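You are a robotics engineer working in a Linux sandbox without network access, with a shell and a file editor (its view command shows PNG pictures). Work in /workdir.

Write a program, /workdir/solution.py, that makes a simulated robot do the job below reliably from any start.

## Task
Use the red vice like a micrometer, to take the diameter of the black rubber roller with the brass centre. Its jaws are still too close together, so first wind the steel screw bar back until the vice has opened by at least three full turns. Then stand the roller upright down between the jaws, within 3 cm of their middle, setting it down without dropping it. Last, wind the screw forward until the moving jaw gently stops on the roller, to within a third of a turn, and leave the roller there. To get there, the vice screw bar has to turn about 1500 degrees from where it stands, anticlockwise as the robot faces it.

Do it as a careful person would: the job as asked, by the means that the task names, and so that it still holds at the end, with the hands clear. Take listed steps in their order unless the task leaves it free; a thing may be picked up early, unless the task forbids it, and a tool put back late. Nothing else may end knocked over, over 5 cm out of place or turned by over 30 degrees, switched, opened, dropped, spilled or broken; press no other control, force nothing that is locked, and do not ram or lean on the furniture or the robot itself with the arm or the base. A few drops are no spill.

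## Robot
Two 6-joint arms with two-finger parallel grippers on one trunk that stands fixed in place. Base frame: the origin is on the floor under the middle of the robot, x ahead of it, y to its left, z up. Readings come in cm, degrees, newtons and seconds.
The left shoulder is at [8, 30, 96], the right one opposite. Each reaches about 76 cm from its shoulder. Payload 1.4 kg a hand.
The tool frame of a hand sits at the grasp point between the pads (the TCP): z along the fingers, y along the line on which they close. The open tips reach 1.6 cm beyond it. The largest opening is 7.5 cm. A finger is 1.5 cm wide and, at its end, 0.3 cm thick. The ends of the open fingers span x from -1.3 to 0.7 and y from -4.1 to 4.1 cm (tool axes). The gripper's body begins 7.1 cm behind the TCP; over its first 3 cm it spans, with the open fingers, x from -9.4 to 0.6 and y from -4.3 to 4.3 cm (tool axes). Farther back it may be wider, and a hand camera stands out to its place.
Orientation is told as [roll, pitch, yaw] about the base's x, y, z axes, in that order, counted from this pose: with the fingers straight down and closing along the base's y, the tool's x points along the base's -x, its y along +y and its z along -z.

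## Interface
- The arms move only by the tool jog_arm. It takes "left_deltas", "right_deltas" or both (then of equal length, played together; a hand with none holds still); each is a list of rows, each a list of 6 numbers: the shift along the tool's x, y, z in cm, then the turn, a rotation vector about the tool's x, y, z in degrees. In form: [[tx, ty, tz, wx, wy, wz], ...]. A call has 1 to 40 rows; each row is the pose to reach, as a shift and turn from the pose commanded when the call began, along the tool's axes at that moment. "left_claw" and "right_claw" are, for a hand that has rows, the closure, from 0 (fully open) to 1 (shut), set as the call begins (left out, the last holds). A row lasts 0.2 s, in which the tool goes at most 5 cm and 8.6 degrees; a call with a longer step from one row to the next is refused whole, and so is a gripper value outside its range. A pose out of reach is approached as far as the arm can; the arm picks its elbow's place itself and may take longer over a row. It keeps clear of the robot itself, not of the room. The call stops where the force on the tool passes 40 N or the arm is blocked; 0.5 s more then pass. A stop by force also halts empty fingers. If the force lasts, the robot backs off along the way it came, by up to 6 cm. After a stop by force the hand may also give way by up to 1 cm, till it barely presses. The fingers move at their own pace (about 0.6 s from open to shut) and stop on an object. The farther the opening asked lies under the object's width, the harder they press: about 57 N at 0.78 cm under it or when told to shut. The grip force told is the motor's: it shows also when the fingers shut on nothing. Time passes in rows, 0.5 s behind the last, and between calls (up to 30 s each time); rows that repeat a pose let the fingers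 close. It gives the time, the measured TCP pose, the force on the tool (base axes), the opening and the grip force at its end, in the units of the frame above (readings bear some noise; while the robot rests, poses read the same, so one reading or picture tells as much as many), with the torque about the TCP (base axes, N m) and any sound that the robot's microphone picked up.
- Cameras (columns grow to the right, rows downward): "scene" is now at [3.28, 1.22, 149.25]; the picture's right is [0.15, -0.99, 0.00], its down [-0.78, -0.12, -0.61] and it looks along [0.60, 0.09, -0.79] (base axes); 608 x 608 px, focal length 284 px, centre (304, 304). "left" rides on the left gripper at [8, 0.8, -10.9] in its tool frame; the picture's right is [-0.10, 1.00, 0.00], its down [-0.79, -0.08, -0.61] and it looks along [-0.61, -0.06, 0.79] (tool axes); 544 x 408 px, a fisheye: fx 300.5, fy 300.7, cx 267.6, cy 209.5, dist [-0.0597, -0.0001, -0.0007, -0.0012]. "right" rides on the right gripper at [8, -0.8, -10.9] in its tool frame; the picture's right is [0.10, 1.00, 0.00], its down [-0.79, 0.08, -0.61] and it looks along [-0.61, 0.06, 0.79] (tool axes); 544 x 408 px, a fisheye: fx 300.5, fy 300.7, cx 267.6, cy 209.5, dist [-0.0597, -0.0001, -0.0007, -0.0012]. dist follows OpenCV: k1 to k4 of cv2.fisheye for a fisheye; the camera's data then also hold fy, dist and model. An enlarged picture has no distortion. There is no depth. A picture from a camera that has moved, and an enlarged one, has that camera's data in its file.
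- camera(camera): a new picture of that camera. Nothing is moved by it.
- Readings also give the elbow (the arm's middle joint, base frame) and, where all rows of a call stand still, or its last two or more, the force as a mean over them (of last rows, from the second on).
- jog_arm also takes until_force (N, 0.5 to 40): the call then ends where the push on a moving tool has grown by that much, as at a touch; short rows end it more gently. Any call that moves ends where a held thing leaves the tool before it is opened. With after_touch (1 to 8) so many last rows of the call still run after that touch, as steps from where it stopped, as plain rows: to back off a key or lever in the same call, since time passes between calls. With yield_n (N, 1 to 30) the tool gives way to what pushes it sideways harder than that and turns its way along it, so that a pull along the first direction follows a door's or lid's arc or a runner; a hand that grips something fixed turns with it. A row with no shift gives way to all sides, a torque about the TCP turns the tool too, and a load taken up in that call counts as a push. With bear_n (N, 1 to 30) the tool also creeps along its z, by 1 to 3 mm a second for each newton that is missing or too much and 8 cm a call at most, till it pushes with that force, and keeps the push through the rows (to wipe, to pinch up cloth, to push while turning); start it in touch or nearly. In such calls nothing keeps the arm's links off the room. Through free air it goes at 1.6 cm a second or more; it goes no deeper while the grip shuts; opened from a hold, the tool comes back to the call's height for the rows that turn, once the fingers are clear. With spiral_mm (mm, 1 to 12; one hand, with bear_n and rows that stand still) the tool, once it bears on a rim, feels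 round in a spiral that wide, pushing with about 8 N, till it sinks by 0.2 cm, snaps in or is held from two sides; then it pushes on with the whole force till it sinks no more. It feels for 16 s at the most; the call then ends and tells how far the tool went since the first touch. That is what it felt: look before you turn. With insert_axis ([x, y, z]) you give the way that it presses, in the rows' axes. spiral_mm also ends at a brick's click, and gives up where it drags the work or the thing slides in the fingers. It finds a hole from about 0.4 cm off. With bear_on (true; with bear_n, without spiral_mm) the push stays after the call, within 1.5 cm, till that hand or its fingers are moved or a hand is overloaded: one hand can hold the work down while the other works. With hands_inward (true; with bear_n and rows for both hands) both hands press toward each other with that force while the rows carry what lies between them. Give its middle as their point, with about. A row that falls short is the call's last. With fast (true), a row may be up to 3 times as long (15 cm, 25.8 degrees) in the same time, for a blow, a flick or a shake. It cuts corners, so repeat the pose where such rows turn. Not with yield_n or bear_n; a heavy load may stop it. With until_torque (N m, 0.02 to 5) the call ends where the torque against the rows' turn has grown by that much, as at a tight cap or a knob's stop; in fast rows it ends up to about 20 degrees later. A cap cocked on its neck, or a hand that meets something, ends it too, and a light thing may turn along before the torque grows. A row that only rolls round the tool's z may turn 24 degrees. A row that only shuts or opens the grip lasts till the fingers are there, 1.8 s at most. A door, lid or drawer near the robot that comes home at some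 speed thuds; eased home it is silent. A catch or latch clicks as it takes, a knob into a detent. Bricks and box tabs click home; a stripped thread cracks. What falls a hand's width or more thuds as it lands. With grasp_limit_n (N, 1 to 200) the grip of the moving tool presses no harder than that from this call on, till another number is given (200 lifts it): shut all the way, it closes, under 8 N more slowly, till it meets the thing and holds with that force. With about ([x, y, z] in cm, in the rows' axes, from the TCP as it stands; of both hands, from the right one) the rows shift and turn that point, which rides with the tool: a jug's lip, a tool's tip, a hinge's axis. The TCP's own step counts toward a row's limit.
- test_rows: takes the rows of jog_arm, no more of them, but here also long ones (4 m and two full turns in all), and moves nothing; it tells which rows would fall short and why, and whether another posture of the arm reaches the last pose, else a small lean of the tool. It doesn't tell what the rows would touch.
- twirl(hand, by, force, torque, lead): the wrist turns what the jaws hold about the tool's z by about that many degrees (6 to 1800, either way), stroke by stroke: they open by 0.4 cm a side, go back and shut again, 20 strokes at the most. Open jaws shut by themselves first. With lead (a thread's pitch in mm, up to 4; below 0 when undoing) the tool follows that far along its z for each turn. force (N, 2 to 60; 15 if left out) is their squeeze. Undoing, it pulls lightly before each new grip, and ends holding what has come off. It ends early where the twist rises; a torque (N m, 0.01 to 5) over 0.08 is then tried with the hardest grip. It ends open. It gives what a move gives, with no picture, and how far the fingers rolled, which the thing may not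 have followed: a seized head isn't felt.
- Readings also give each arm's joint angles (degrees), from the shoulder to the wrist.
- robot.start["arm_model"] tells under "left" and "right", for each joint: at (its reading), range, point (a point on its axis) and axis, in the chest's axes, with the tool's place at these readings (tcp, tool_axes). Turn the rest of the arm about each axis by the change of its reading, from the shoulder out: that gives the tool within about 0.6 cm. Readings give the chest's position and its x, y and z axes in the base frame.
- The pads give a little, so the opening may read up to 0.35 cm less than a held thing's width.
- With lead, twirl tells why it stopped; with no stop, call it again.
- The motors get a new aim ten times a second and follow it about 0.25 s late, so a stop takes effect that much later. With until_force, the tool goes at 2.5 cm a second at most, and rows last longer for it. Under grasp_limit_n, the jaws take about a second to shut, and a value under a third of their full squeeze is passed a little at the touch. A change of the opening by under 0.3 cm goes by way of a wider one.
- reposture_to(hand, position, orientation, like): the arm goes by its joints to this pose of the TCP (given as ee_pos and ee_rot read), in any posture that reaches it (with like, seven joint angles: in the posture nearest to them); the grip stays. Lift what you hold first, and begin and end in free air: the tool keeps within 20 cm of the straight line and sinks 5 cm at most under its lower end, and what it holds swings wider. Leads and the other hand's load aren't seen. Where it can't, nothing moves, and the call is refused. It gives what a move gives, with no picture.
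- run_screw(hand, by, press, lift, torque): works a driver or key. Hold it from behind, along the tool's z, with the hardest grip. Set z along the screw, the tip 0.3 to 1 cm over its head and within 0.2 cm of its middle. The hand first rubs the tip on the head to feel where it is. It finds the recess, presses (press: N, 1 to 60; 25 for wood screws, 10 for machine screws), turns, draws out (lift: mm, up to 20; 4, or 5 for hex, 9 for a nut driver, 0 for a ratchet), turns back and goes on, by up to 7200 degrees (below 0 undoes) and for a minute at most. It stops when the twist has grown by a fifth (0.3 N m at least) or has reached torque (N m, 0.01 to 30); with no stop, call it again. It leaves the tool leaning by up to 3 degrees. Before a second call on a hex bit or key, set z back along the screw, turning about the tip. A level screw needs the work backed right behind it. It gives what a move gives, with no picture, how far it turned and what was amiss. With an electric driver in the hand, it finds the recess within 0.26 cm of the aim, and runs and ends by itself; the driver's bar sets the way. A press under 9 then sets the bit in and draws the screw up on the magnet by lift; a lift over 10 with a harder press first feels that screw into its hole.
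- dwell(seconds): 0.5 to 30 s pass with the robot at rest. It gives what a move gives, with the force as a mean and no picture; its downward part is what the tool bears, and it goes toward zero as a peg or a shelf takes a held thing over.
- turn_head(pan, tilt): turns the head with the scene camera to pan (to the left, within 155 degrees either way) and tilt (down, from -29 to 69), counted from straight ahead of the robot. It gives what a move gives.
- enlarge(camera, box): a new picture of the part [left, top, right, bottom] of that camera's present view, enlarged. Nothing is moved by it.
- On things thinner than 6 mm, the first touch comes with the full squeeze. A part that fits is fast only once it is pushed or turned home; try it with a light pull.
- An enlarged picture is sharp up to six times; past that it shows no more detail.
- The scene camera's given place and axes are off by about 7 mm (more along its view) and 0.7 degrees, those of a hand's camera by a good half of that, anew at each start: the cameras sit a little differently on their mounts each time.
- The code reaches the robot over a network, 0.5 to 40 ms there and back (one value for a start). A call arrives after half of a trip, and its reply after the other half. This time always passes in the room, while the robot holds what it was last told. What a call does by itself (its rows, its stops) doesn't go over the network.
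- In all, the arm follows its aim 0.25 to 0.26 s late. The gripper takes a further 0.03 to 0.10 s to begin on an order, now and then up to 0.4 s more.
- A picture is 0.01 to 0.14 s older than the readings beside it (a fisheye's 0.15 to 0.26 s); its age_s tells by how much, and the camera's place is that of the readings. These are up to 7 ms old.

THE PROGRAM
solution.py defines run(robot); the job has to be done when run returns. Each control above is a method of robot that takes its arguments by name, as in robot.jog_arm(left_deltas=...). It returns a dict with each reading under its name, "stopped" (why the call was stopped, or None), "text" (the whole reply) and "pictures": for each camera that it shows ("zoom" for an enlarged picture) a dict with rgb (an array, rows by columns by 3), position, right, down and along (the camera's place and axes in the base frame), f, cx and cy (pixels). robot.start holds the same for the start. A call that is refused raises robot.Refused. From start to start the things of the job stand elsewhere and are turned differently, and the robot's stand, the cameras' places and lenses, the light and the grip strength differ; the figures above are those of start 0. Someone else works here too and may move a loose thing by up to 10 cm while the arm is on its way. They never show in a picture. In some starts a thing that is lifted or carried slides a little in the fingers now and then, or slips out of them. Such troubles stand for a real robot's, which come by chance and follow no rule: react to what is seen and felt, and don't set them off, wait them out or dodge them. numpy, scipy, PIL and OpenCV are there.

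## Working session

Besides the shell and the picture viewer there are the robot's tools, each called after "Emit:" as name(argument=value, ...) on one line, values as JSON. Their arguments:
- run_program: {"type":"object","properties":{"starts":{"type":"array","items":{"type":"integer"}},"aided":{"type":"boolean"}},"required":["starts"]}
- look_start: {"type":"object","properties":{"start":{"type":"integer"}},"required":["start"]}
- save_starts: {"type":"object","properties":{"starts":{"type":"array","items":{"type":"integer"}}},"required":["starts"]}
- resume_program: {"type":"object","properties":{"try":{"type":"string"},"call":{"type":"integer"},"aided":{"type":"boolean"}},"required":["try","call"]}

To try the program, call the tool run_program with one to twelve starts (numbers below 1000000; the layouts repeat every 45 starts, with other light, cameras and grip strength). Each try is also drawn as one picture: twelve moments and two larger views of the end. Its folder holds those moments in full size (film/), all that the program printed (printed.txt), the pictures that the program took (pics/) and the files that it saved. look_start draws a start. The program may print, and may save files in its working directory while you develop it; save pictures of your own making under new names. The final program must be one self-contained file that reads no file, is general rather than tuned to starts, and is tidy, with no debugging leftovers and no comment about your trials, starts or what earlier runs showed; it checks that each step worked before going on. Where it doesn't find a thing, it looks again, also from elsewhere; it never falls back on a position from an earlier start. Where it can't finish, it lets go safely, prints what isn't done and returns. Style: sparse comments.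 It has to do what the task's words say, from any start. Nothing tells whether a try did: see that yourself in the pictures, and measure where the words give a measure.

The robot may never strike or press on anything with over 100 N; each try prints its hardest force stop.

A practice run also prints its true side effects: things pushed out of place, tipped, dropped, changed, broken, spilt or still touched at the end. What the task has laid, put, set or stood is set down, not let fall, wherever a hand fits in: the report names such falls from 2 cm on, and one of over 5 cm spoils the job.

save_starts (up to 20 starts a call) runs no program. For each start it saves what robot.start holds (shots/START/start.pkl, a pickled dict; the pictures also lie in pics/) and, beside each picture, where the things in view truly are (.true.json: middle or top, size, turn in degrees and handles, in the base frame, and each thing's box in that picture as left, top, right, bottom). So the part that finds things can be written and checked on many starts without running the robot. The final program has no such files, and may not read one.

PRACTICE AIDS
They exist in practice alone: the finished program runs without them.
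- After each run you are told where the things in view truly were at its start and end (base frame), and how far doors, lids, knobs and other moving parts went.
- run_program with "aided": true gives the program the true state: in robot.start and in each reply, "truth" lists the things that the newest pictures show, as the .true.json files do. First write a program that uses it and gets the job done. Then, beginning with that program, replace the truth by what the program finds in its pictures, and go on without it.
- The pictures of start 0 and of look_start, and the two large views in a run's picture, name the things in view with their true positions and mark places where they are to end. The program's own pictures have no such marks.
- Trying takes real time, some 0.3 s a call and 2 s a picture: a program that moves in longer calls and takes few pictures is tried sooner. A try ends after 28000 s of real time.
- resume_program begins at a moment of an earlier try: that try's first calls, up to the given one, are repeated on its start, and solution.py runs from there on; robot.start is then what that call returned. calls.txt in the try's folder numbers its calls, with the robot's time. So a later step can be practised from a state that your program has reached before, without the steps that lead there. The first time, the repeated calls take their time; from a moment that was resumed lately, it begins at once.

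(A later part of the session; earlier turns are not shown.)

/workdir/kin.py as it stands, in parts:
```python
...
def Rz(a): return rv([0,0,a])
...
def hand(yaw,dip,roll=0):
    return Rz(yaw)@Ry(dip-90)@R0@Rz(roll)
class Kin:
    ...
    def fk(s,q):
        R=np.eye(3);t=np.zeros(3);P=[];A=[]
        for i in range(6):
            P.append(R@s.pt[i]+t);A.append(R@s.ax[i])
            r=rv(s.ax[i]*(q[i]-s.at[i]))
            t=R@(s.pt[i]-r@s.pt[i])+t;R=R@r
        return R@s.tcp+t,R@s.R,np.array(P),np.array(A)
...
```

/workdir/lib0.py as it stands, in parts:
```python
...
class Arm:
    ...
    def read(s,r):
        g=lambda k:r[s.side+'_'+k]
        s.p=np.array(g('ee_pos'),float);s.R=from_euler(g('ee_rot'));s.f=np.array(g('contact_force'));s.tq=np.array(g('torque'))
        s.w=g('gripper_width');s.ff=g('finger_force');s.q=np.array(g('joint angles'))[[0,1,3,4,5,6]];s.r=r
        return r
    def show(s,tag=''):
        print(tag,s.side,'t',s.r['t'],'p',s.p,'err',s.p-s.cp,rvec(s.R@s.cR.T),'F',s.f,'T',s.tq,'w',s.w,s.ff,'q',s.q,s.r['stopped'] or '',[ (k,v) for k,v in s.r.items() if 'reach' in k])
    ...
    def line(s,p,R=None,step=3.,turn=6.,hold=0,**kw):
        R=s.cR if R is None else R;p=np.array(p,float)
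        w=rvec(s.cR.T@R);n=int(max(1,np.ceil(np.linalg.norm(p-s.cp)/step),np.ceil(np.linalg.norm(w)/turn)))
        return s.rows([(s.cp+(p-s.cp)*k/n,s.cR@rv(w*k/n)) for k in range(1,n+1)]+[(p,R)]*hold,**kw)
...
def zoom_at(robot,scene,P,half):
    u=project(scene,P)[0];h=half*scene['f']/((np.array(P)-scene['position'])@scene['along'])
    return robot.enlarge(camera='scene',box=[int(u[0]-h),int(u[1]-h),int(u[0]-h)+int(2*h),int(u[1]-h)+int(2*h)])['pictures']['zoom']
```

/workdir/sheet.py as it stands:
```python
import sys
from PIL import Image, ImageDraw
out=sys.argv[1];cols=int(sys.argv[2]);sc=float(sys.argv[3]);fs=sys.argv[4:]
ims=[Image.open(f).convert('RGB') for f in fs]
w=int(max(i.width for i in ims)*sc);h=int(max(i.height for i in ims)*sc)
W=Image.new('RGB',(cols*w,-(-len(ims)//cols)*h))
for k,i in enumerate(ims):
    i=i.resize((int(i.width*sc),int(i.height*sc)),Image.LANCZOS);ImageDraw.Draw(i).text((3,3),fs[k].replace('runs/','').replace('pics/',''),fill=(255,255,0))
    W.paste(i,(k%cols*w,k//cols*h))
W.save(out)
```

View /workdir/v/a.png

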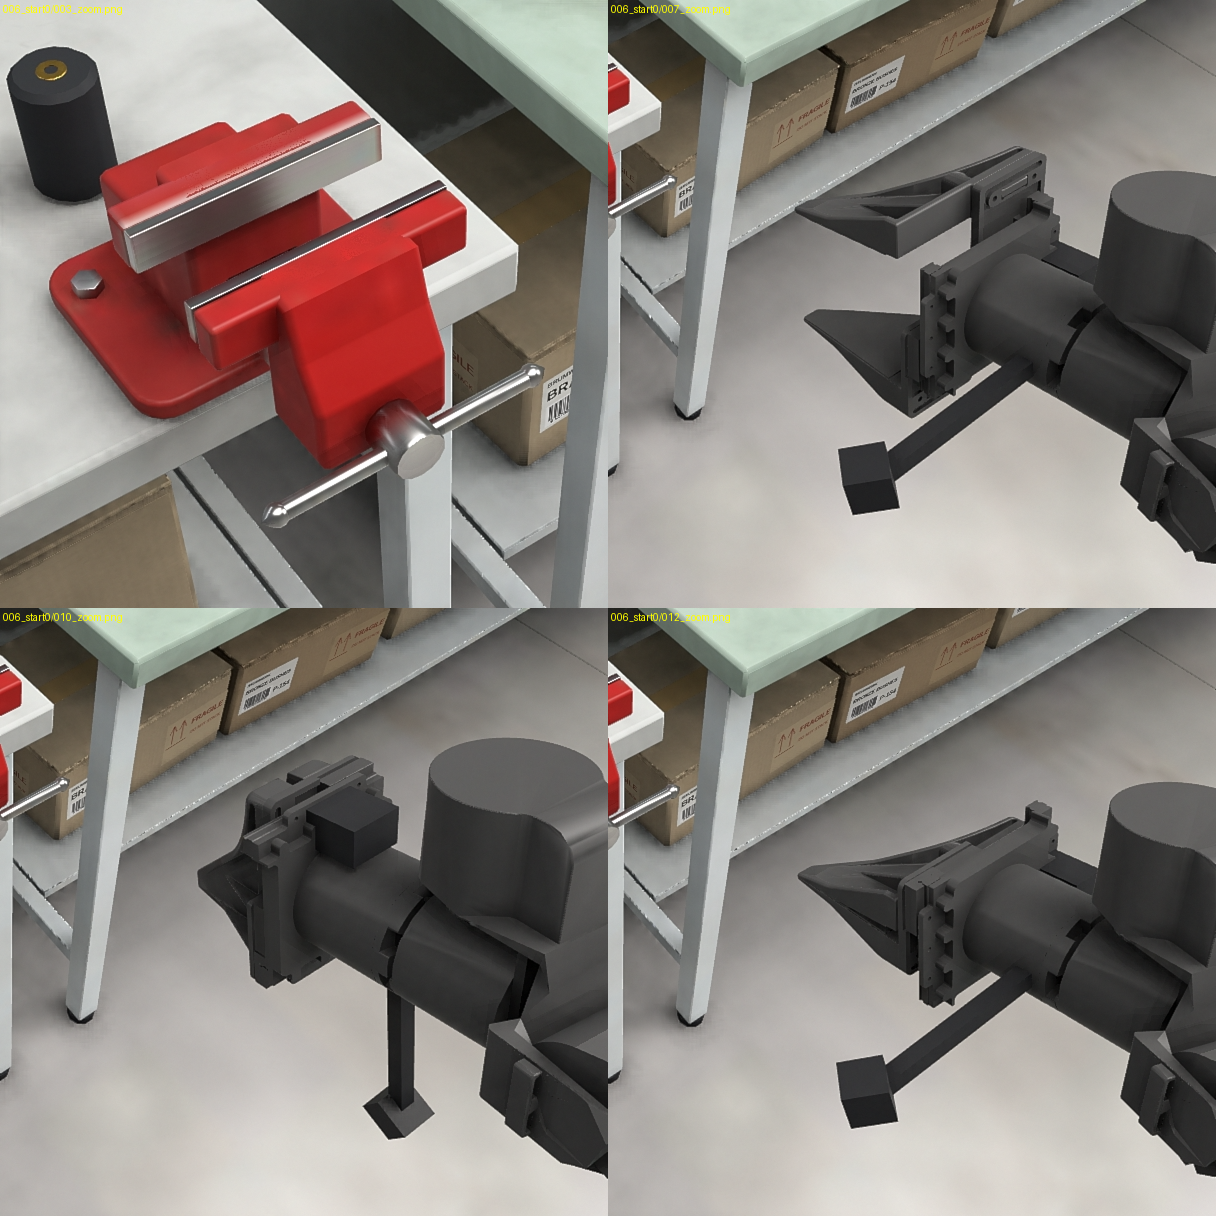

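View /workdir/v/b.png

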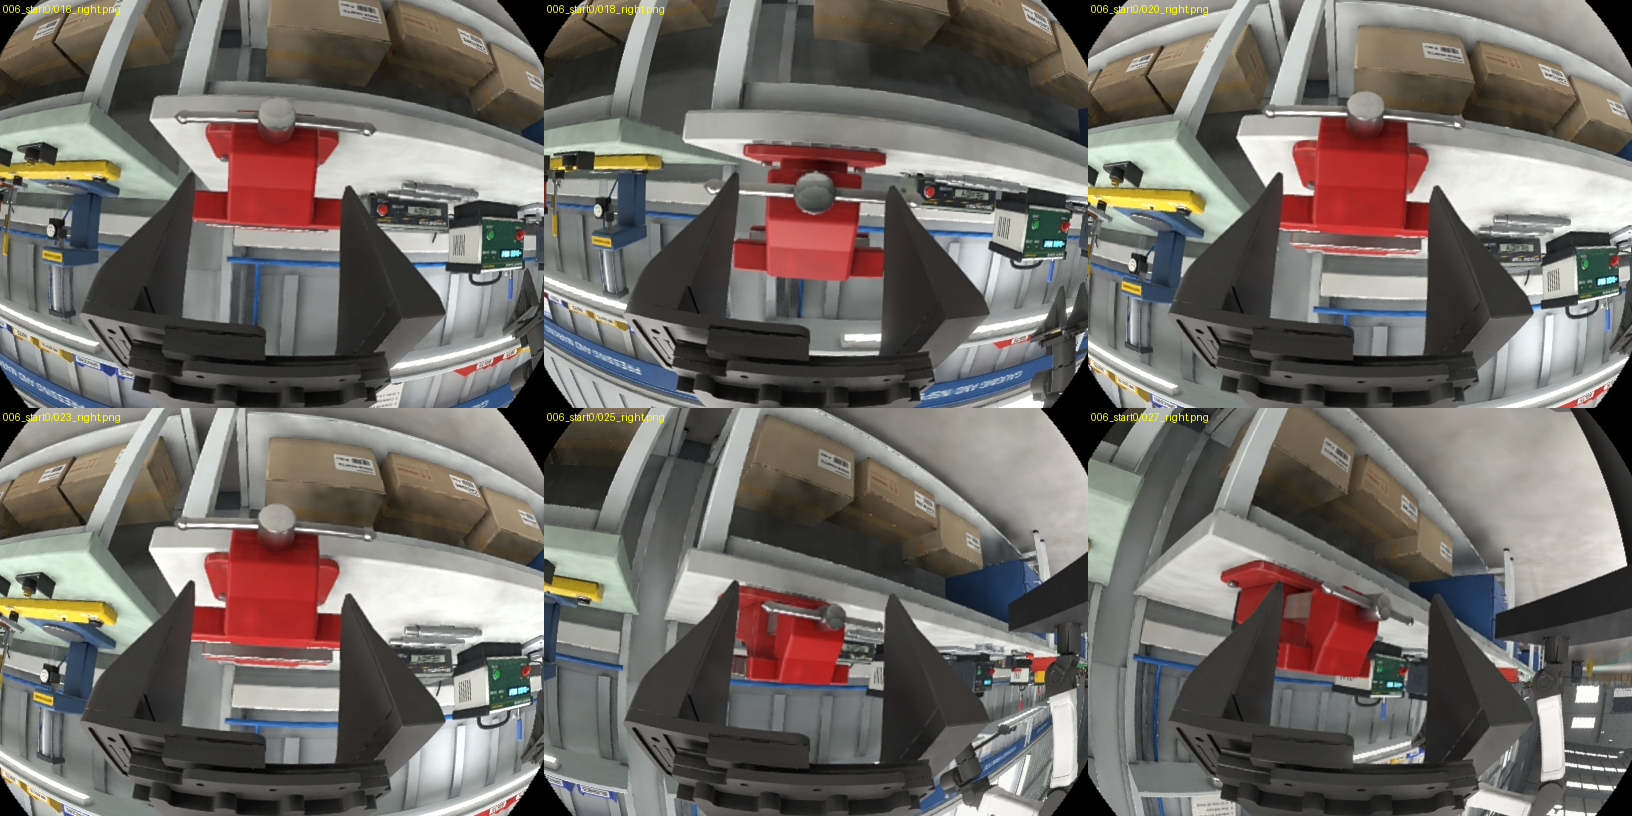

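```bash
cd /workdir; cat > t2.py <<'E'
import pickle,numpy as np
from kin import *
np.set_printoptions(precision=1,suppress=True,linewidth=200)
d=pickle.load(open('shots/0/start.pkl','rb'))
K={h:Kin(d['arm_model'][h],np.array(d['chest position'])) for h in('left','right')}
# analytic IK (vectorised)
def aik(side,p,R):
    s=1 if side=='left' else -1
    p=np.atleast_2d(p)
    w=p-R[:,2]*16.65-R[:,0]*4.36
    d=w[:,:2]-[6,30*s];az=np.arctan2(d[:,1],d[:,0]);r=np.hypot(*d.T)
    er=np.stack([np.cos(az),np.sin(az),0*az],1);et=np.stack([-np.sin(az),np.cos(az),0*az],1)
    z=R[:,2];zr=er@z;zt=et@z;pit=np.arctan2(zr,z[2]);yw=np.arcsin(zt)
    pit=np.where(pit<-1.5,pit+2*np.pi,pit)
    r5=r-2-7.39*np.sin(pit);z5=w[:,2]-96-7.39*np.cos(pit)
    D=np.hypot(r5,z5);c=(D*D-26.4**2-25.23**2)/(2*26.4*25.23);e=np.arccos(np.clip(c,-1,1))
    j2=np.arctan2(r5,z5)-np.arctan2(25.23*np.sin(e),26.4+25.23*np.cos(e))
    j4=np.degrees(e)+13.8;j2=np.degrees(j2);j5=np.degrees(pit)-j2-j4
    x0=er*np.cos(pit)[:,None]-np.array([0,0,1])*np.sin(pit)[:,None]
    y0=np.cross(z,x0);j7=np.degrees(np.arctan2(y0@R[:,0],x0@R[:,0]))
    return np.stack([np.degrees(az),j2,j4,j5,np.degrees(yw),j7],1),D
if __name__=='__main__':
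  p,R,_,_=K['right'].fk([20,10,100,30,70,40]);print(aik('right',p,R))
  p,R,_,_=K['left'].fk([20,10,100,30,70,40]);print(aik('left',p,R))
  f=np.array([np.sin(np.radians(25)),0,np.cos(np.radians(25))])
  for name,c,yaw in [('a',(52.1,11.1),45),('b',(41.5,14.6),45),('b2',(41.5,7.6),45),('c',(55.6,-6.6),45),('d',(55.6,7.6),45),('e',(48.6,.5),45),('e2',(45,4),45),('f',(39.7,-24),0),('g',(39.7,-29),0),('h',(50,.9),-45)]:
    a=Rz(yaw)@[1,0,0];l=Rz(yaw)@[0,1,0]
    th=np.radians(np.arange(0,360,30))
    circ=np.r_[c,89.6]+5.2*(np.outer(np.cos(th),l)+np.outer(np.sin(th),[0,0,1]))
    P=np.vstack([circ+a*1.2,circ-a*2,circ[3:4]-a*5])
    for h in K:
        best=[]
        for dip in range(-20,61,5):
          for dy in range(-60,61,5):
            for roll in range(-120,121,15):
                R=hand(yaw+dy,dip,roll)
                ang=np.degrees(np.arccos(R@f@a))
                if ang>50: continue
                q,D=aik(h,P-R[:,2]*1.6,R)
                m=min((168-q[:,2]).min()+7,(88-abs(q[:,3])).min(),(88-abs(q[:,4])).min(),(118-abs(q[:,5])).min(),(118-q[:,1]).min(),(51-D).min()*5)
                cam=(R@[8,0,-12.5])@a
                if m>7 and cam<-6: best.append((round(ang),dip,dy,roll,round(m),round(cam)))
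        best.sort()
        print(name,h,best[:3],[b for b in best if b[3]==0][:1])
E
python3 t2.py
```

```text
(array([[ 20. ,   9.9, 100.2,  29.9,  20. ,  40. ]]), array([37.6]))
(array([[-20. ,   9.9, 100.2,  29.9, -20. , -40. ]]), array([37.6]))
a left [(2, 5, -25, 105, 13, -8), (2, 15, -20, 120, 19, -8), (3, 10, -25, 105, 20, -8)] [(33, 5, -15, 0, 10, -13)]
a right [(2, 5, -25, 105, 10, -8), (2, 5, 25, -105, 9, -8), (4, 5, -20, 105, 10, -9)] [(25, 0, -5, 0, 10, -12)]
b left [(2, 15, -20, 120, 14, -8), (3, 10, -25, 105, 12, -8), (3, 10, -20, 120, 9, -9)] [(36, 10, -10, 0, 8, -13)]
b right [(3, 10, 25, -105, 7, -8), (5, 10, 20, -105, 9, -9), (7, 5, -30, 90, 8, -7)] [(30, 5, -5, 0, 11, -13)]
b2 left [(2, 15, -20, 120, 13, -8), (3, 10, -25, 105, 9, -8), (3, 10, -20, 120, 8, -9)] [(38, 10, -15, 0, 7, -13)]
b2 right [(14, 15, -30, 90, 11, -6), (14, 15, -25, 90, 15, -8), (14, 15, 25, -90, 14, -8)] [(35, 10, -5, 0, 12, -14)]
c left [(28, -5, -35, 30, 9, -7), (30, 0, -35, 30, 11, -8), (30, 5, -40, 45, 13, -6)] [(38, 0, -30, 0, 13, -11)]
c right [(5, 5, 25, -90, 9, -8), (7, 5, 30, -90, 13, -7), (7, 15, -25, 105, 10, -7)] [(30, 5, -5, 0, 8, -13)]
d left [(0, 0, -25, 90, 9, -8), (2, 5, -25, 105, 19, -8), (2, 15, -20, 120, 19, -8)] [(29, 0, -15, 0, 9, -12)]
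d right [(2, 5, -25, 105, 11, -8), (2, 5, 25, -105, 7, -8), (3, 10, -25, 105, 8, -8)] [(25, 0, -5, 0, 11, -12)]
e left [(2, 5, -25, 105, 8, -8), (2, 15, -20, 120, 9, -8), (3, 10, -25, 105, 11, -8)] [(35, 0, -25, 0, 7, -11)]
e right [(9, 10, 25, -90, 9, -8), (9, 15, -20, 105, 8, -8), (10, 10, 30, -90, 11, -7)] [(33, 5, 15, 0, 7, -13)]
e2 left [(2, 15, -20, 120, 13, -8), (3, 10, -25, 105, 10, -8), (3, 10, -20, 120, 8, -9)] [(38, 5, -25, 0, 7, -12)]
e2 right [(10, 10, 30, -90, 8, -7), (12, 15, -15, 105, 8, -9), (14, 15, -30, 90, 15, -6)] [(35, 10, -5, 0, 12, -14)]
f left [(0, 0, -25, 90, 11, -8), (2, -5, -25, 75, 10, -8), (2, 5, -25, 105, 12, -8)] [(22, -5, -10, 0, 8, -12)]
f right [(37, 40, -5, -120, 8, -8), (38, 35, -10, -120, 7, -9), (40, 40, 0, -105, 8, -8)] [(48, 10, -35, 0, 9, -11)]
g left [(28, -5, -35, 30, 9, -7), (30, 0, -35, 30, 9, -8), (30, 5, -40, 45, 10, -6)] [(36, -5, -30, 0, 10, -10)]
g right [(42, 40, 25, -75, 8, -7), (43, 40, -20, 75, 8, -8), (43, 40, 20, -75, 8, -8)] []
h left [(9, 10, -25, 90, 11, -8), (9, 15, 20, -105, 9, -8), (10, 10, -30, 90, 9, -7)] [(33, 5, -15, 0, 9, -13)]
h right [(2, 5, 25, -105, 8, -8), (3, 10, 25, -105, 11, -8), (4, 15, 25, -120, 14, -7)] [(35, 0, 25, 0, 8, -11)]
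```

```bash
cd /workdir; cat > m2.py <<'E'
def run(robot):
    T={t['name']:t for t in robot.start['truth']}
    b=T['vice screw bar'];c=np.array(b['centre']);a=-np.array(b['axis']);a/=np.linalg.norm(a);yaw=np.degrees(np.arctan2(a[1],a[0]));l=np.cross([0,0,1],a)
    L,Rr=Arm(robot,'left'),Arm(robot,'right')
    sc=robot.start['pictures']['scene']
    for A,s in ((L,1),(Rr,-1)):
        A.line(A.p+[0,0,9]);A.show()
        A.line([28,40*s,102],hand(24*s,65));A.show()
    robot.camera(camera='scene')
    zoom_at(robot,sc,c+a*9,16)
    A=L if yaw>10 else Rr
    if abs(yaw)>10:
      s=np.sign(yaw)
      A.line([35,c[1]+s*12,110],hand(-s*20,45));A.show()
      for p,R in [(c+a*7+l*s*6+[0,0,17],hand(-s*20,55)),(c+a*7+l*s*10+[0,0,14],hand(-s*40,55))]:
        A.line(p,R);A.show()
        robot.camera(camera=A.side)
    else:
      A=L
      A.line([35,0,110],hand(-50,35));A.show()
      for p,R in [(c+a*6+l*16+[0,0,12],hand(-65,40)),(c+a*5+l*14+[0,0,12],hand(-80,40))]:
        A.line(p,R);A.show()
        robot.camera(camera=A.side)
E
cat kin.py lib0.py m2.py > solution.py
```

```text
(no output)
```

Emit:
run_program(starts=[5,24,14], aided=true)

```text
start 5: the program ran to its end; ended at 10 s after 11 calls; force stops 0; side effects: none; picture: runs/007_start5/film.png
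truly, at the start (base frame, cm): vice screw bar middle [41.5, 7.6, 89.6], turned to 2880.0 degrees (shut 0.0, open 200.0); bumper roller middle [62.2, 36.8, 88.9], turned 135.0 degrees; vice jaw middle [46.8, 12.8, 92.0], slid to 4.8 (shut 0.0, open 8.0); drive shaft middle [32.5, 53.5, 86.2], turned -44.0 degrees; drive shaft middle [38.0, 59.4, 86.2], turned -41.0 degrees; demagnetiser hold button middle [54.0, 61.1, 89.3], slid to -0.0 (shut 0.0, open 0.4)
truly, at the end (base frame, cm): vice screw bar middle [41.5, 7.6, 89.6], turned to 2880.0 degrees (shut 0.0, open 200.0); bumper roller middle [62.2, 36.8, 88.9], turned 135.0 degrees; vice jaw middle [46.8, 12.8, 92.0], slid to 4.8 (shut 0.0, open 8.0); drive shaft middle [32.5, 53.5, 86.2], turned -44.0 degrees; drive shaft middle [38.0, 59.4, 86.2], turned -41.0 degrees
truly, parts that move: vice screw bar turns from 0 (shut) to 200 (open) degrees: 2880 at the start, 2880 to 2880 on the way, 2880 at the end; vice jaw slides from 0 (shut) to 80 (open) mm: 48 at the start, 48 to 48 on the way, 48 at the end; demagnetiser hold button slides from 0 (shut) to 4 (open) mm: -0 at the start, -0 to -0 on the way, -0 at the end; runout gauge zero button slides from 0 (shut) to 4 (open) mm: -0 at the start, -0 to -0 on the way, -0 at the end
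 left t 1.1 p [39.63 30.02 96.89] err [-0.17 -0.02 -0.69] [0.01 1.   0.  ] F [ 0.4  0.1 -3.4] T [ 0.   -0.08  0.06] w 7.49 0.0 q [ 0.  24.9 76.8 79.  90.1 -0.3]  []
 left t 2.9 p [ 27.9   39.94 102.07] err [-0.1  -0.06  0.07] [0.25 0.33 0.27] F [ 3.5 -0.6  1. ] T [0.   0.   0.08] w 7.49 0.0 q [-24.2 -19.4 112.2  62.5  90.4   0. ]  []
 right t 4.0 p [ 39.67 -30.18  96.84] err [-0.08 -0.1  -0.63] [ 0.1  1.  -0.1] F [-2.3  0.1 -3. ] T [-0.01 -0.06  0.02] w 7.52 0.2 q [-0.5 25.1 76.7 79.  89.6 -0.4]  []
 right t 5.7 p [ 27.97 -40.03 101.96] err [-0.03 -0.03 -0.04] [ 0.04  0.31 -0.04] F [2.5 0.5 1.8] T [-0.02  0.   -0.08] w 7.52 0.1 q [-24.6 -19.2 112.2  62.3  89.8  -0.5]  []
 left t 8.0 p [ 34.97  19.89 109.61] err [-0.03  0.29 -0.39] [-0.17  0.8   0.48] F [-3.7  3.1 -5.9] T [-0.13  0.01 -0.02] w 7.49 0.2 q [ 18.8 -18.9 101.9  52.6  89.3  -0.2]  []
 left t 9.1 p [ 42.24  17.03 106.82] err [0.03 0.24 0.22] [-0.17 -0.47  0.1 ] F [-1.3 -0.4  0.3] T [-0.02 -0.03  0.  ] w 7.49 0.0 q [19.6  3.8 84.8 55.9 89.9 -0.2]  []
 left t 10.4 p [ 39.46  19.65 103.63] err [0.08 0.03 0.03] [0.13 0.41 0.19] F [ 0.4 -0.7  1.7] T [0.08 0.13 0.1 ] w 7.49 0.1 q [ 12.7  -2.3  97.5  53.3  74.9 -22.8]  []

start 24: the program ran to its end; ended at 13 s after 11 calls; force stops 0; side effects: none; picture: runs/007_start24/film.png
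truly, at the start (base frame, cm): vice screw bar middle [39.7, -29.0, 89.6], turned to 2880.0 degrees (shut 0.0, open 200.0); bumper roller middle [70.1, -27.2, 88.9], turned 87.0 degrees; vice jaw middle [47.2, -29.0, 92.0], slid to 4.8 (shut 0.0, open 8.0); belt pulley middle [61.0, 53.8, 86.3], turned -93.0 degrees; drive shaft middle [65.8, 9.9, 86.2], turned -89.0 degrees; drive shaft middle [73.9, 10.1, 86.2], turned -86.0 degrees; bushed bracket middle [59.0, -74.7, 86.7], turned -86.0 degrees; runout gauge zero button middle [80.4, 33.7, 95.0], slid to -0.0 (shut 0.0, open 0.4); pressed-in bush middle [59.0, -75.0, 87.7], slid to 0.0 (shut 0.0, open 1.0); belt pulley middle [60.8, 65.9, 86.3], turned -87.0 degrees
truly, at the end (base frame, cm): vice screw bar middle [39.7, -29.0, 89.6], turned to 2880.0 degrees (shut 0.0, open 200.0); bumper roller middle [70.1, -27.2, 88.9], turned 87.0 degrees; vice jaw middle [47.2, -29.0, 92.0], slid to 4.8 (shut 0.0, open 8.0); drive shaft middle [65.8, 9.9, 86.2], turned -89.0 degrees; drive shaft middle [73.9, 10.1, 86.2], turned -86.0 degrees
truly, parts that move: vice screw bar turns from 0 (shut) to 200 (open) degrees: 2880 at the start, 2880 to 2880 on the way, 2880 at the end; vice jaw slides from 0 (shut) to 80 (open) mm: 48 at the start, 48 to 48 on the way, 48 at the end; runout gauge zero button slides from 0 (shut) to 4 (open) mm: -0 at the start, -0 to -0 on the way, -0 at the end; pressed-in bush slides from 0 (shut) to 10 (open) mm: 0 at the start, 0 to 0 on the way, 0 at the end
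 left t 1.1 p [39.3  29.82 97.12] err [-0.12  0.04 -0.77] [0.01 1.   0.1 ] F [-0.7  0.2 -2. ] T [-0.02 -0.04  0.02] w 7.47 0.1 q [ 0.1 25.  76.2 80.4 89.5 -0.3]  []
 left t 2.9 p [ 28.07  39.87 102.05] err [ 0.07 -0.13  0.05] [0.33 0.15 0.17] F [ 1.6 -0.1  1.2] T [0.05 0.01 0.15] w 7.47 0.1 q [-23.7 -19.4 112.2  62.2  90.6   0.3]  []
 right t 4.0 p [ 18.87 -62.18  97.12] err [-0.07  0.19 -0.55] [ 0.9   0.4  -0.11] F [-0.6  1.3 -3.3] T [-0.03 -0.02 -0.01] w 7.52 0.0 q [-61.5  21.2  81.5  77.8  90.7 -61.4]  []
 right t 6.3 p [ 28.04 -39.97 101.97] err [ 0.04  0.03 -0.03] [0.37 0.16 0.23] F [ 1.1 -2.8  2.9] T [0.05 0.04 0.05] w 7.52 0.1 q [-24.6 -19.1 112.1  62.3  89.5  -0.6]  []
 left t 9.6 p [ 34.88   0.55 109.69] err [-0.12  0.55 -0.31] [0.42 0.59 0.76] F [-3.   4.2 -4.5] T [0.   0.01 0.01] w 7.47 0.1 q [44.1 -5.1 97.4 33.6 85.8 -2.8]  []
 left t 11.6 p [ 45.65 -13.11 101.81] err [-0.05 -0.11  0.21] [-0.14 -0.42  0.38] F [-7.2  6.2 -3.6] T [-0.05 -0.05  0.02] w 7.47 0.0 q [ 44.   39.3  54.6  37.6  74.5 -13.7]  []
 left t 12.7 p [ 44.83 -15.11 101.72] err [ 0.13 -0.11  0.12] [-0.11  0.05  0.22] F [ 5.4 -6.4  2.9] T [0.07 0.03 0.05] w 7.47 0.0 q [ 43.6  49.8  35.3  50.9  63.  -25.1]  []

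start 14: the program ran to its end; ended at 12 s after 11 calls; force stops 0; side effects: none; picture: runs/007_start14/film.png
truly, at the start (base frame, cm): vice screw bar middle [50.0, 0.9, 89.6], turned to 2880.0 degrees (shut 0.0, open 200.0); bumper roller middle [70.4, -16.8, 88.9], turned -138.0 degrees; vice jaw middle [55.3, -4.4, 92.0], slid to 4.8 (shut 0.0, open 8.0); bushed bracket middle [31.3, -45.0, 86.7], turned -131.0 degrees; pressed-in bush middle [31.1, -45.3, 87.7], slid to 0.0 (shut 0.0, open 1.0); air press left button middle [48.2, -48.2, 88.6], slid to -0.0 (shut 0.0, open 0.4); bushed bracket middle [20.0, -56.3, 86.7], turned -129.0 degrees; pressed-in bush middle [19.8, -56.6, 87.7], slid to 0.0 (shut 0.0, open 1.0); air press pressure dial middle [26.9, -67.9, 89.1], turned to 0.0 degrees (shut 0.0, open 120.0)
truly, at the end (base frame, cm): vice screw bar middle [50.0, 0.9, 89.6], turned to 2880.0 degrees (shut 0.0, open 200.0); bumper roller middle [70.4, -16.8, 88.9], turned -138.0 degrees; vice jaw middle [55.3, -4.4, 92.0], slid to 4.8 (shut 0.0, open 8.0)
truly, parts that move: vice screw bar turns from 0 (shut) to 200 (open) degrees: 2880 at the start, 2880 to 2880 on the way, 2880 at the end; vice jaw slides from 0 (shut) to 80 (open) mm: 48 at the start, 48 to 48 on the way, 48 at the end; pressed-in bush slides from 0 (shut) to 10 (open) mm: 0 at the start, 0 to 0 on the way, 0 at the end; air press left button slides from 0 (shut) to 4 (open) mm: -0 at the start, -0 to -0 on the way, -0 at the end; air press pressure dial turns from 0 (shut) to 120 (open) degrees: 0 at the start, 0 to 0 on the way, 0 at the end; air press ram slides from 0 (shut) to 87 (open) mm: -0 at the start, -0 to -0 on the way, -0 at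 the end; pressed-in bearing slides from 0 (shut) to 8 (open) mm: 0 at the start, 0 to 0 on the way, 0 at the end; air press right button slides from 0 (shut) to 4 (open) mm: -0 at the start, -0 to -0 on the way, -0 at the end
 left t 1.1 p [39.51 30.09 96.99] err [-0.2  -0.07 -0.53] [ 0.   0.9 -0.1] F [-2.8  0.8 -2.7] T [-0.01 -0.07 -0.08] w 7.5 0.1 q [ 0.  24.9 76.6 79.4 90.3 -0.3]  []
 left t 3.0 p [ 27.93  39.95 102.06] err [-0.07 -0.05  0.06] [0.21 0.2  0.03] F [1.6 0.9 1. ] T [ 0.   -0.02 -0.06] w 7.5 0.1 q [-24.3 -19.5 112.2  62.4  90.1  -0.3]  []
 right t 4.1 p [ 39.67 -30.36  96.82] err [-0.18 -0.08 -0.64] [-0.   0.8 -0.1] F [-1.4 -0.2 -3.6] T [-0.03 -0.02  0.01] w 7.48 0.0 q [-0.4 24.8 77.  78.7 90.4 -0.4]  []
 right t 5.8 p [ 27.98 -40.18 102.04] err [-0.02 -0.18  0.04] [-0.    0.44 -0.08] F [3.8 0.1 3.5] T [ 0.    0.09 -0.09] w 7.48 0.2 q [-24.7 -18.9 111.8  62.5  89.9  -0.7]  []
 right t 8.5 p [ 34.66 -11.42 109.89] err [-0.34 -0.32 -0.11] [ 0.03  0.54 -0.49] F [-2.7 -3.3 -4.9] T [-0.01  0.   -0.08] w 7.48 0.0 q [ 37.2 -10.8  95.4  52.2 102.2  13. ]  []
 right t 10.2 p [ 50.63  -8.17 106.61] err [-0.08  0.12  0.01] [ 0.02 -0.53 -0.32] F [-9.8 -5.  -6.7] T [ 0.01 -0.08 -0.05] w 7.48 0.1 q [27.  33.5 45.1 66.2 94.4  5.9]  []
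 right t 11.6 p [ 47.9  -11.1  103.13] err [ 0.02  0.02 -0.47] [-0.32  0.64 -0.39] F [7.4 3.8 3. ] T [-0.11  0.08 -0.09] w 7.48 0.0 q [ 22.   21.6  70.8  54.6  80.1 -14.6]  []
```

```bash
cd /workdir; python3 sheet.py v/a.png 3 1 runs/007_start*/pics/00[1-9]_scene.png runs/007_start*/pics/*zoom.png;  python3 sheet.py v/b.png 3 1 $(ls runs/007_start*/pics/*{right,left}.png | grep -v 000_)
```

```text
(no output)
```

View /workdir/v/a.png

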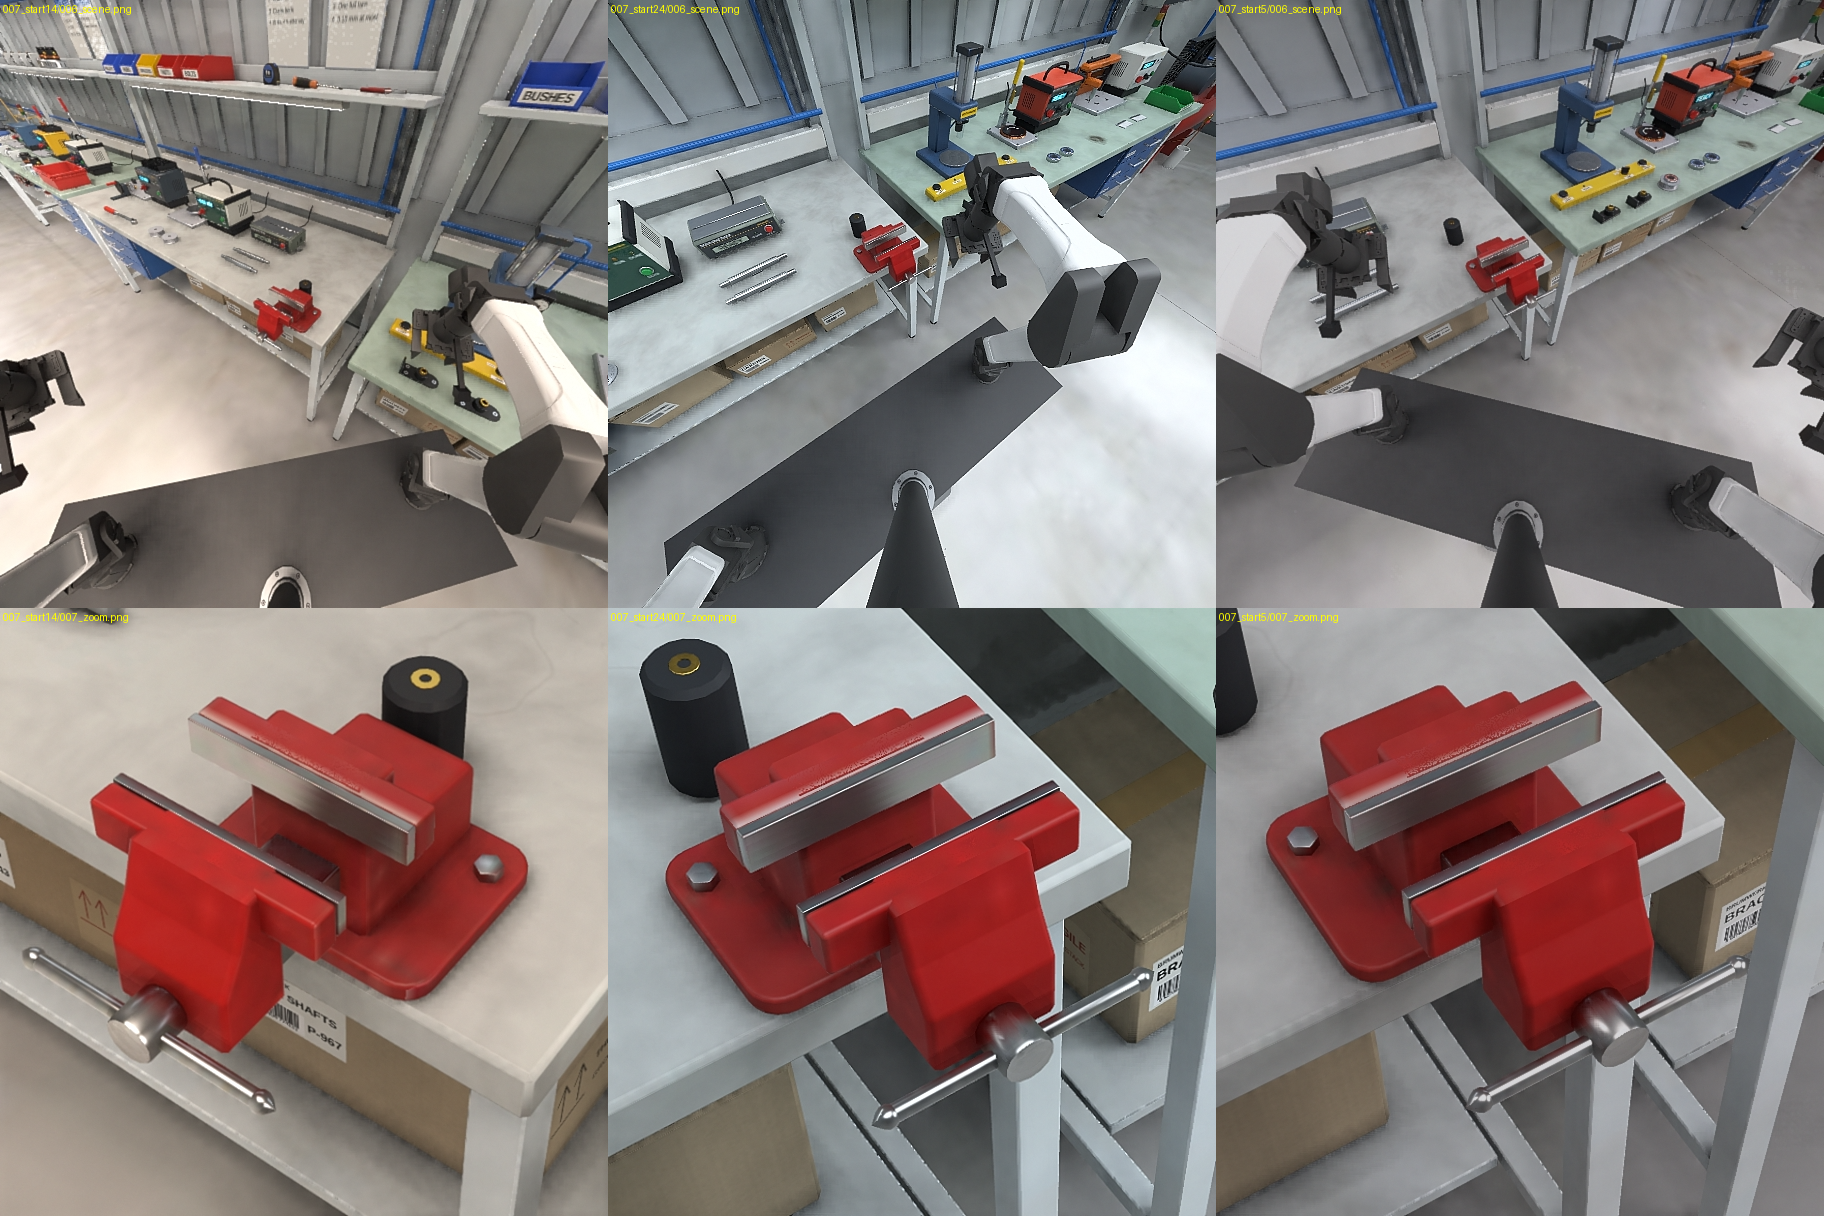

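View /workdir/v/b.png

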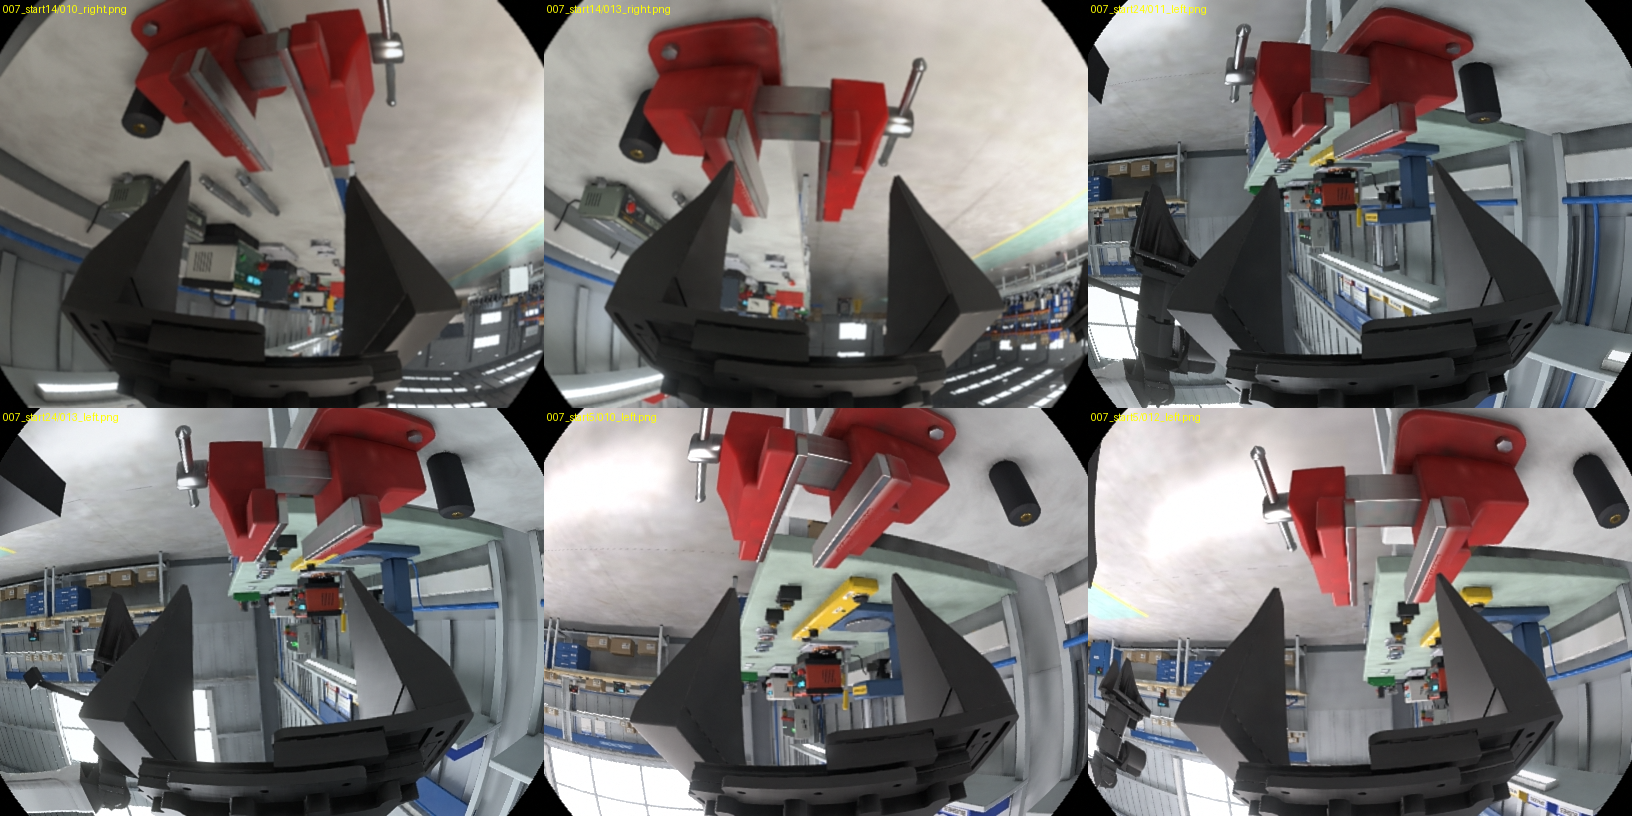

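```bash
cd /workdir; cat > dv.py <<'E'
import json,numpy as np,cv2
from kin import *
exec(open('lib0.py').read())
def load(f):
    p=json.load(open(f.replace('.png','.json')))
    for k in('position','right','down','along','dist'):
        if k in p:p[k]=np.array(p[k])
    p['rgb']=cv2.imread(f)[:,:,::-1].copy();return p
def ray(pic,uv):
    uv=np.atleast_2d(uv).astype(float)
    x=(uv[:,0]-pic['cx'])/pic['f'];y=(uv[:,1]-pic['cy'])/pic.get('fy',pic['f']);z=np.ones_like(x)
    if pic.get('model')=='fisheye':
        td=np.hypot(x,y)+1e-9;t=td.copy();k=pic['dist']
        for _ in range(8): t=td/(1+k[0]*t**2+k[1]*t**4+k[2]*t**6+k[3]*t**8)
        x,y,z=x/td*np.sin(t),y/td*np.sin(t),np.cos(t)
    d=np.outer(x,pic['right'])+np.outer(y,pic['down'])+np.outer(z,pic['along'])
    return d/np.linalg.norm(d,axis=1)[:,None]
def truth(s):
    T={}
    for c in ['scene','left','right']:
        for t in json.load(open(f'shots/{s%45}/pics/000_{c}.true.json'))['things']: T.setdefault(t['name'],t)
    b=T['vice screw bar'];yaw=np.degrees(np.arctan2(-b['axis'][1],-b['axis'][0]))
    return np.array(b['pivot']),yaw,np.array(T['bumper roller']['centre'])
E
cat > t3.py <<'E'
from dv import *
def sym(f,s,pairs,mid={}):
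    pic=load(f);c,yaw,_=truth(s);R=Rz(yaw);o=R.T@(pic['position']-c)
    print(f,o)
    for n,(a,b) in pairs.items():
        d1=R.T@ray(pic,a)[0];d2=R.T@ray(pic,b)[0]*1;m=np.array([1,-1,1])
        t=np.linalg.lstsq(np.stack([d1,-d2*m],1),o*m-o,rcond=None)[0]
        print('  ',n,o+t[0]*d1,(o+t[1]*d2)*m)
    for n,a in mid.items():
        d=R.T@ray(pic,a)[0];print('  ',n,o-d*o[1]/d[1])
sym('runs/007_start14/pics/007_zoom.png',14,dict(fp_top=((189,109),(407,219)),fp_bot=((191,141),(407,257)),mp_top=((120,166),(346,289)),tips=((22,344),(275,500)),mjaw_ftop=((91,187),(317,320)),mjaw_fbot=((94,221),(320,352)),mb_top=((131,232),(245,297)),mb_knee=((114,330),(230,402)),fjaw_btop=((219,88),(434,197)),fb_top=((279,102),(393,162)),anv_back=((361,105),(473,155)),fb_front=((252,180),(368,245))),dict(boss=(131,431)))
E
python3 t3.py; python3 - <<'E'
from PIL import Image
a=Image.open('/workdir/runs/007_start14/pics/013_right.png').crop((80,0,420,240)).resize((1020,720),Image.LANCZOS)
b=Image.open('/workdir/runs/007_start24/pics/013_left.png').crop((160,0,500,180)).resize((1020,540),Image.LANCZOS)
W=Image.new('RGB',(1020,1260));W.paste(a,(0,0));W.paste(b,(0,720));W.save('/workdir/v/a.png')
E
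```

```text
runs/007_start14/pics/007_zoom.png [-32.37 -34.32  60.68]
   fp_top [ 7.44  6.55 10.88] [ 7.36  6.55 10.81]
   fp_bot [7.39 6.68 8.7 ] [7.15 6.68 8.52]
   mp_top [ 2.58  6.7  10.76] [ 2.44  6.7  10.66]
   tips [-4.59  7.76  3.98] [-4.66  7.76  3.94]
   mjaw_ftop [ 0.65  6.73 10.91] [ 0.29  6.73 10.67]
   mjaw_fbot [0.47 6.81 8.74] [0.24 6.81 8.6 ]
   mb_top [-0.37  3.35 10.75] [-0.45  3.35 10.69]
   mb_knee [-2.32  3.58  5.61] [-2.46  3.58  5.53]
   fjaw_btop [ 9.72  6.57 10.6 ] [ 9.54  6.57 10.45]
   fb_top [10.71  3.54 10.46] [10.52  3.54 10.3 ]
   anv_back [17.59  3.64  5.19] [17.66  3.64  5.25]
   fb_front [8.33 3.69 6.86] [8.11 3.7  6.69]
   boss [-5.44  0.    3.92]
```

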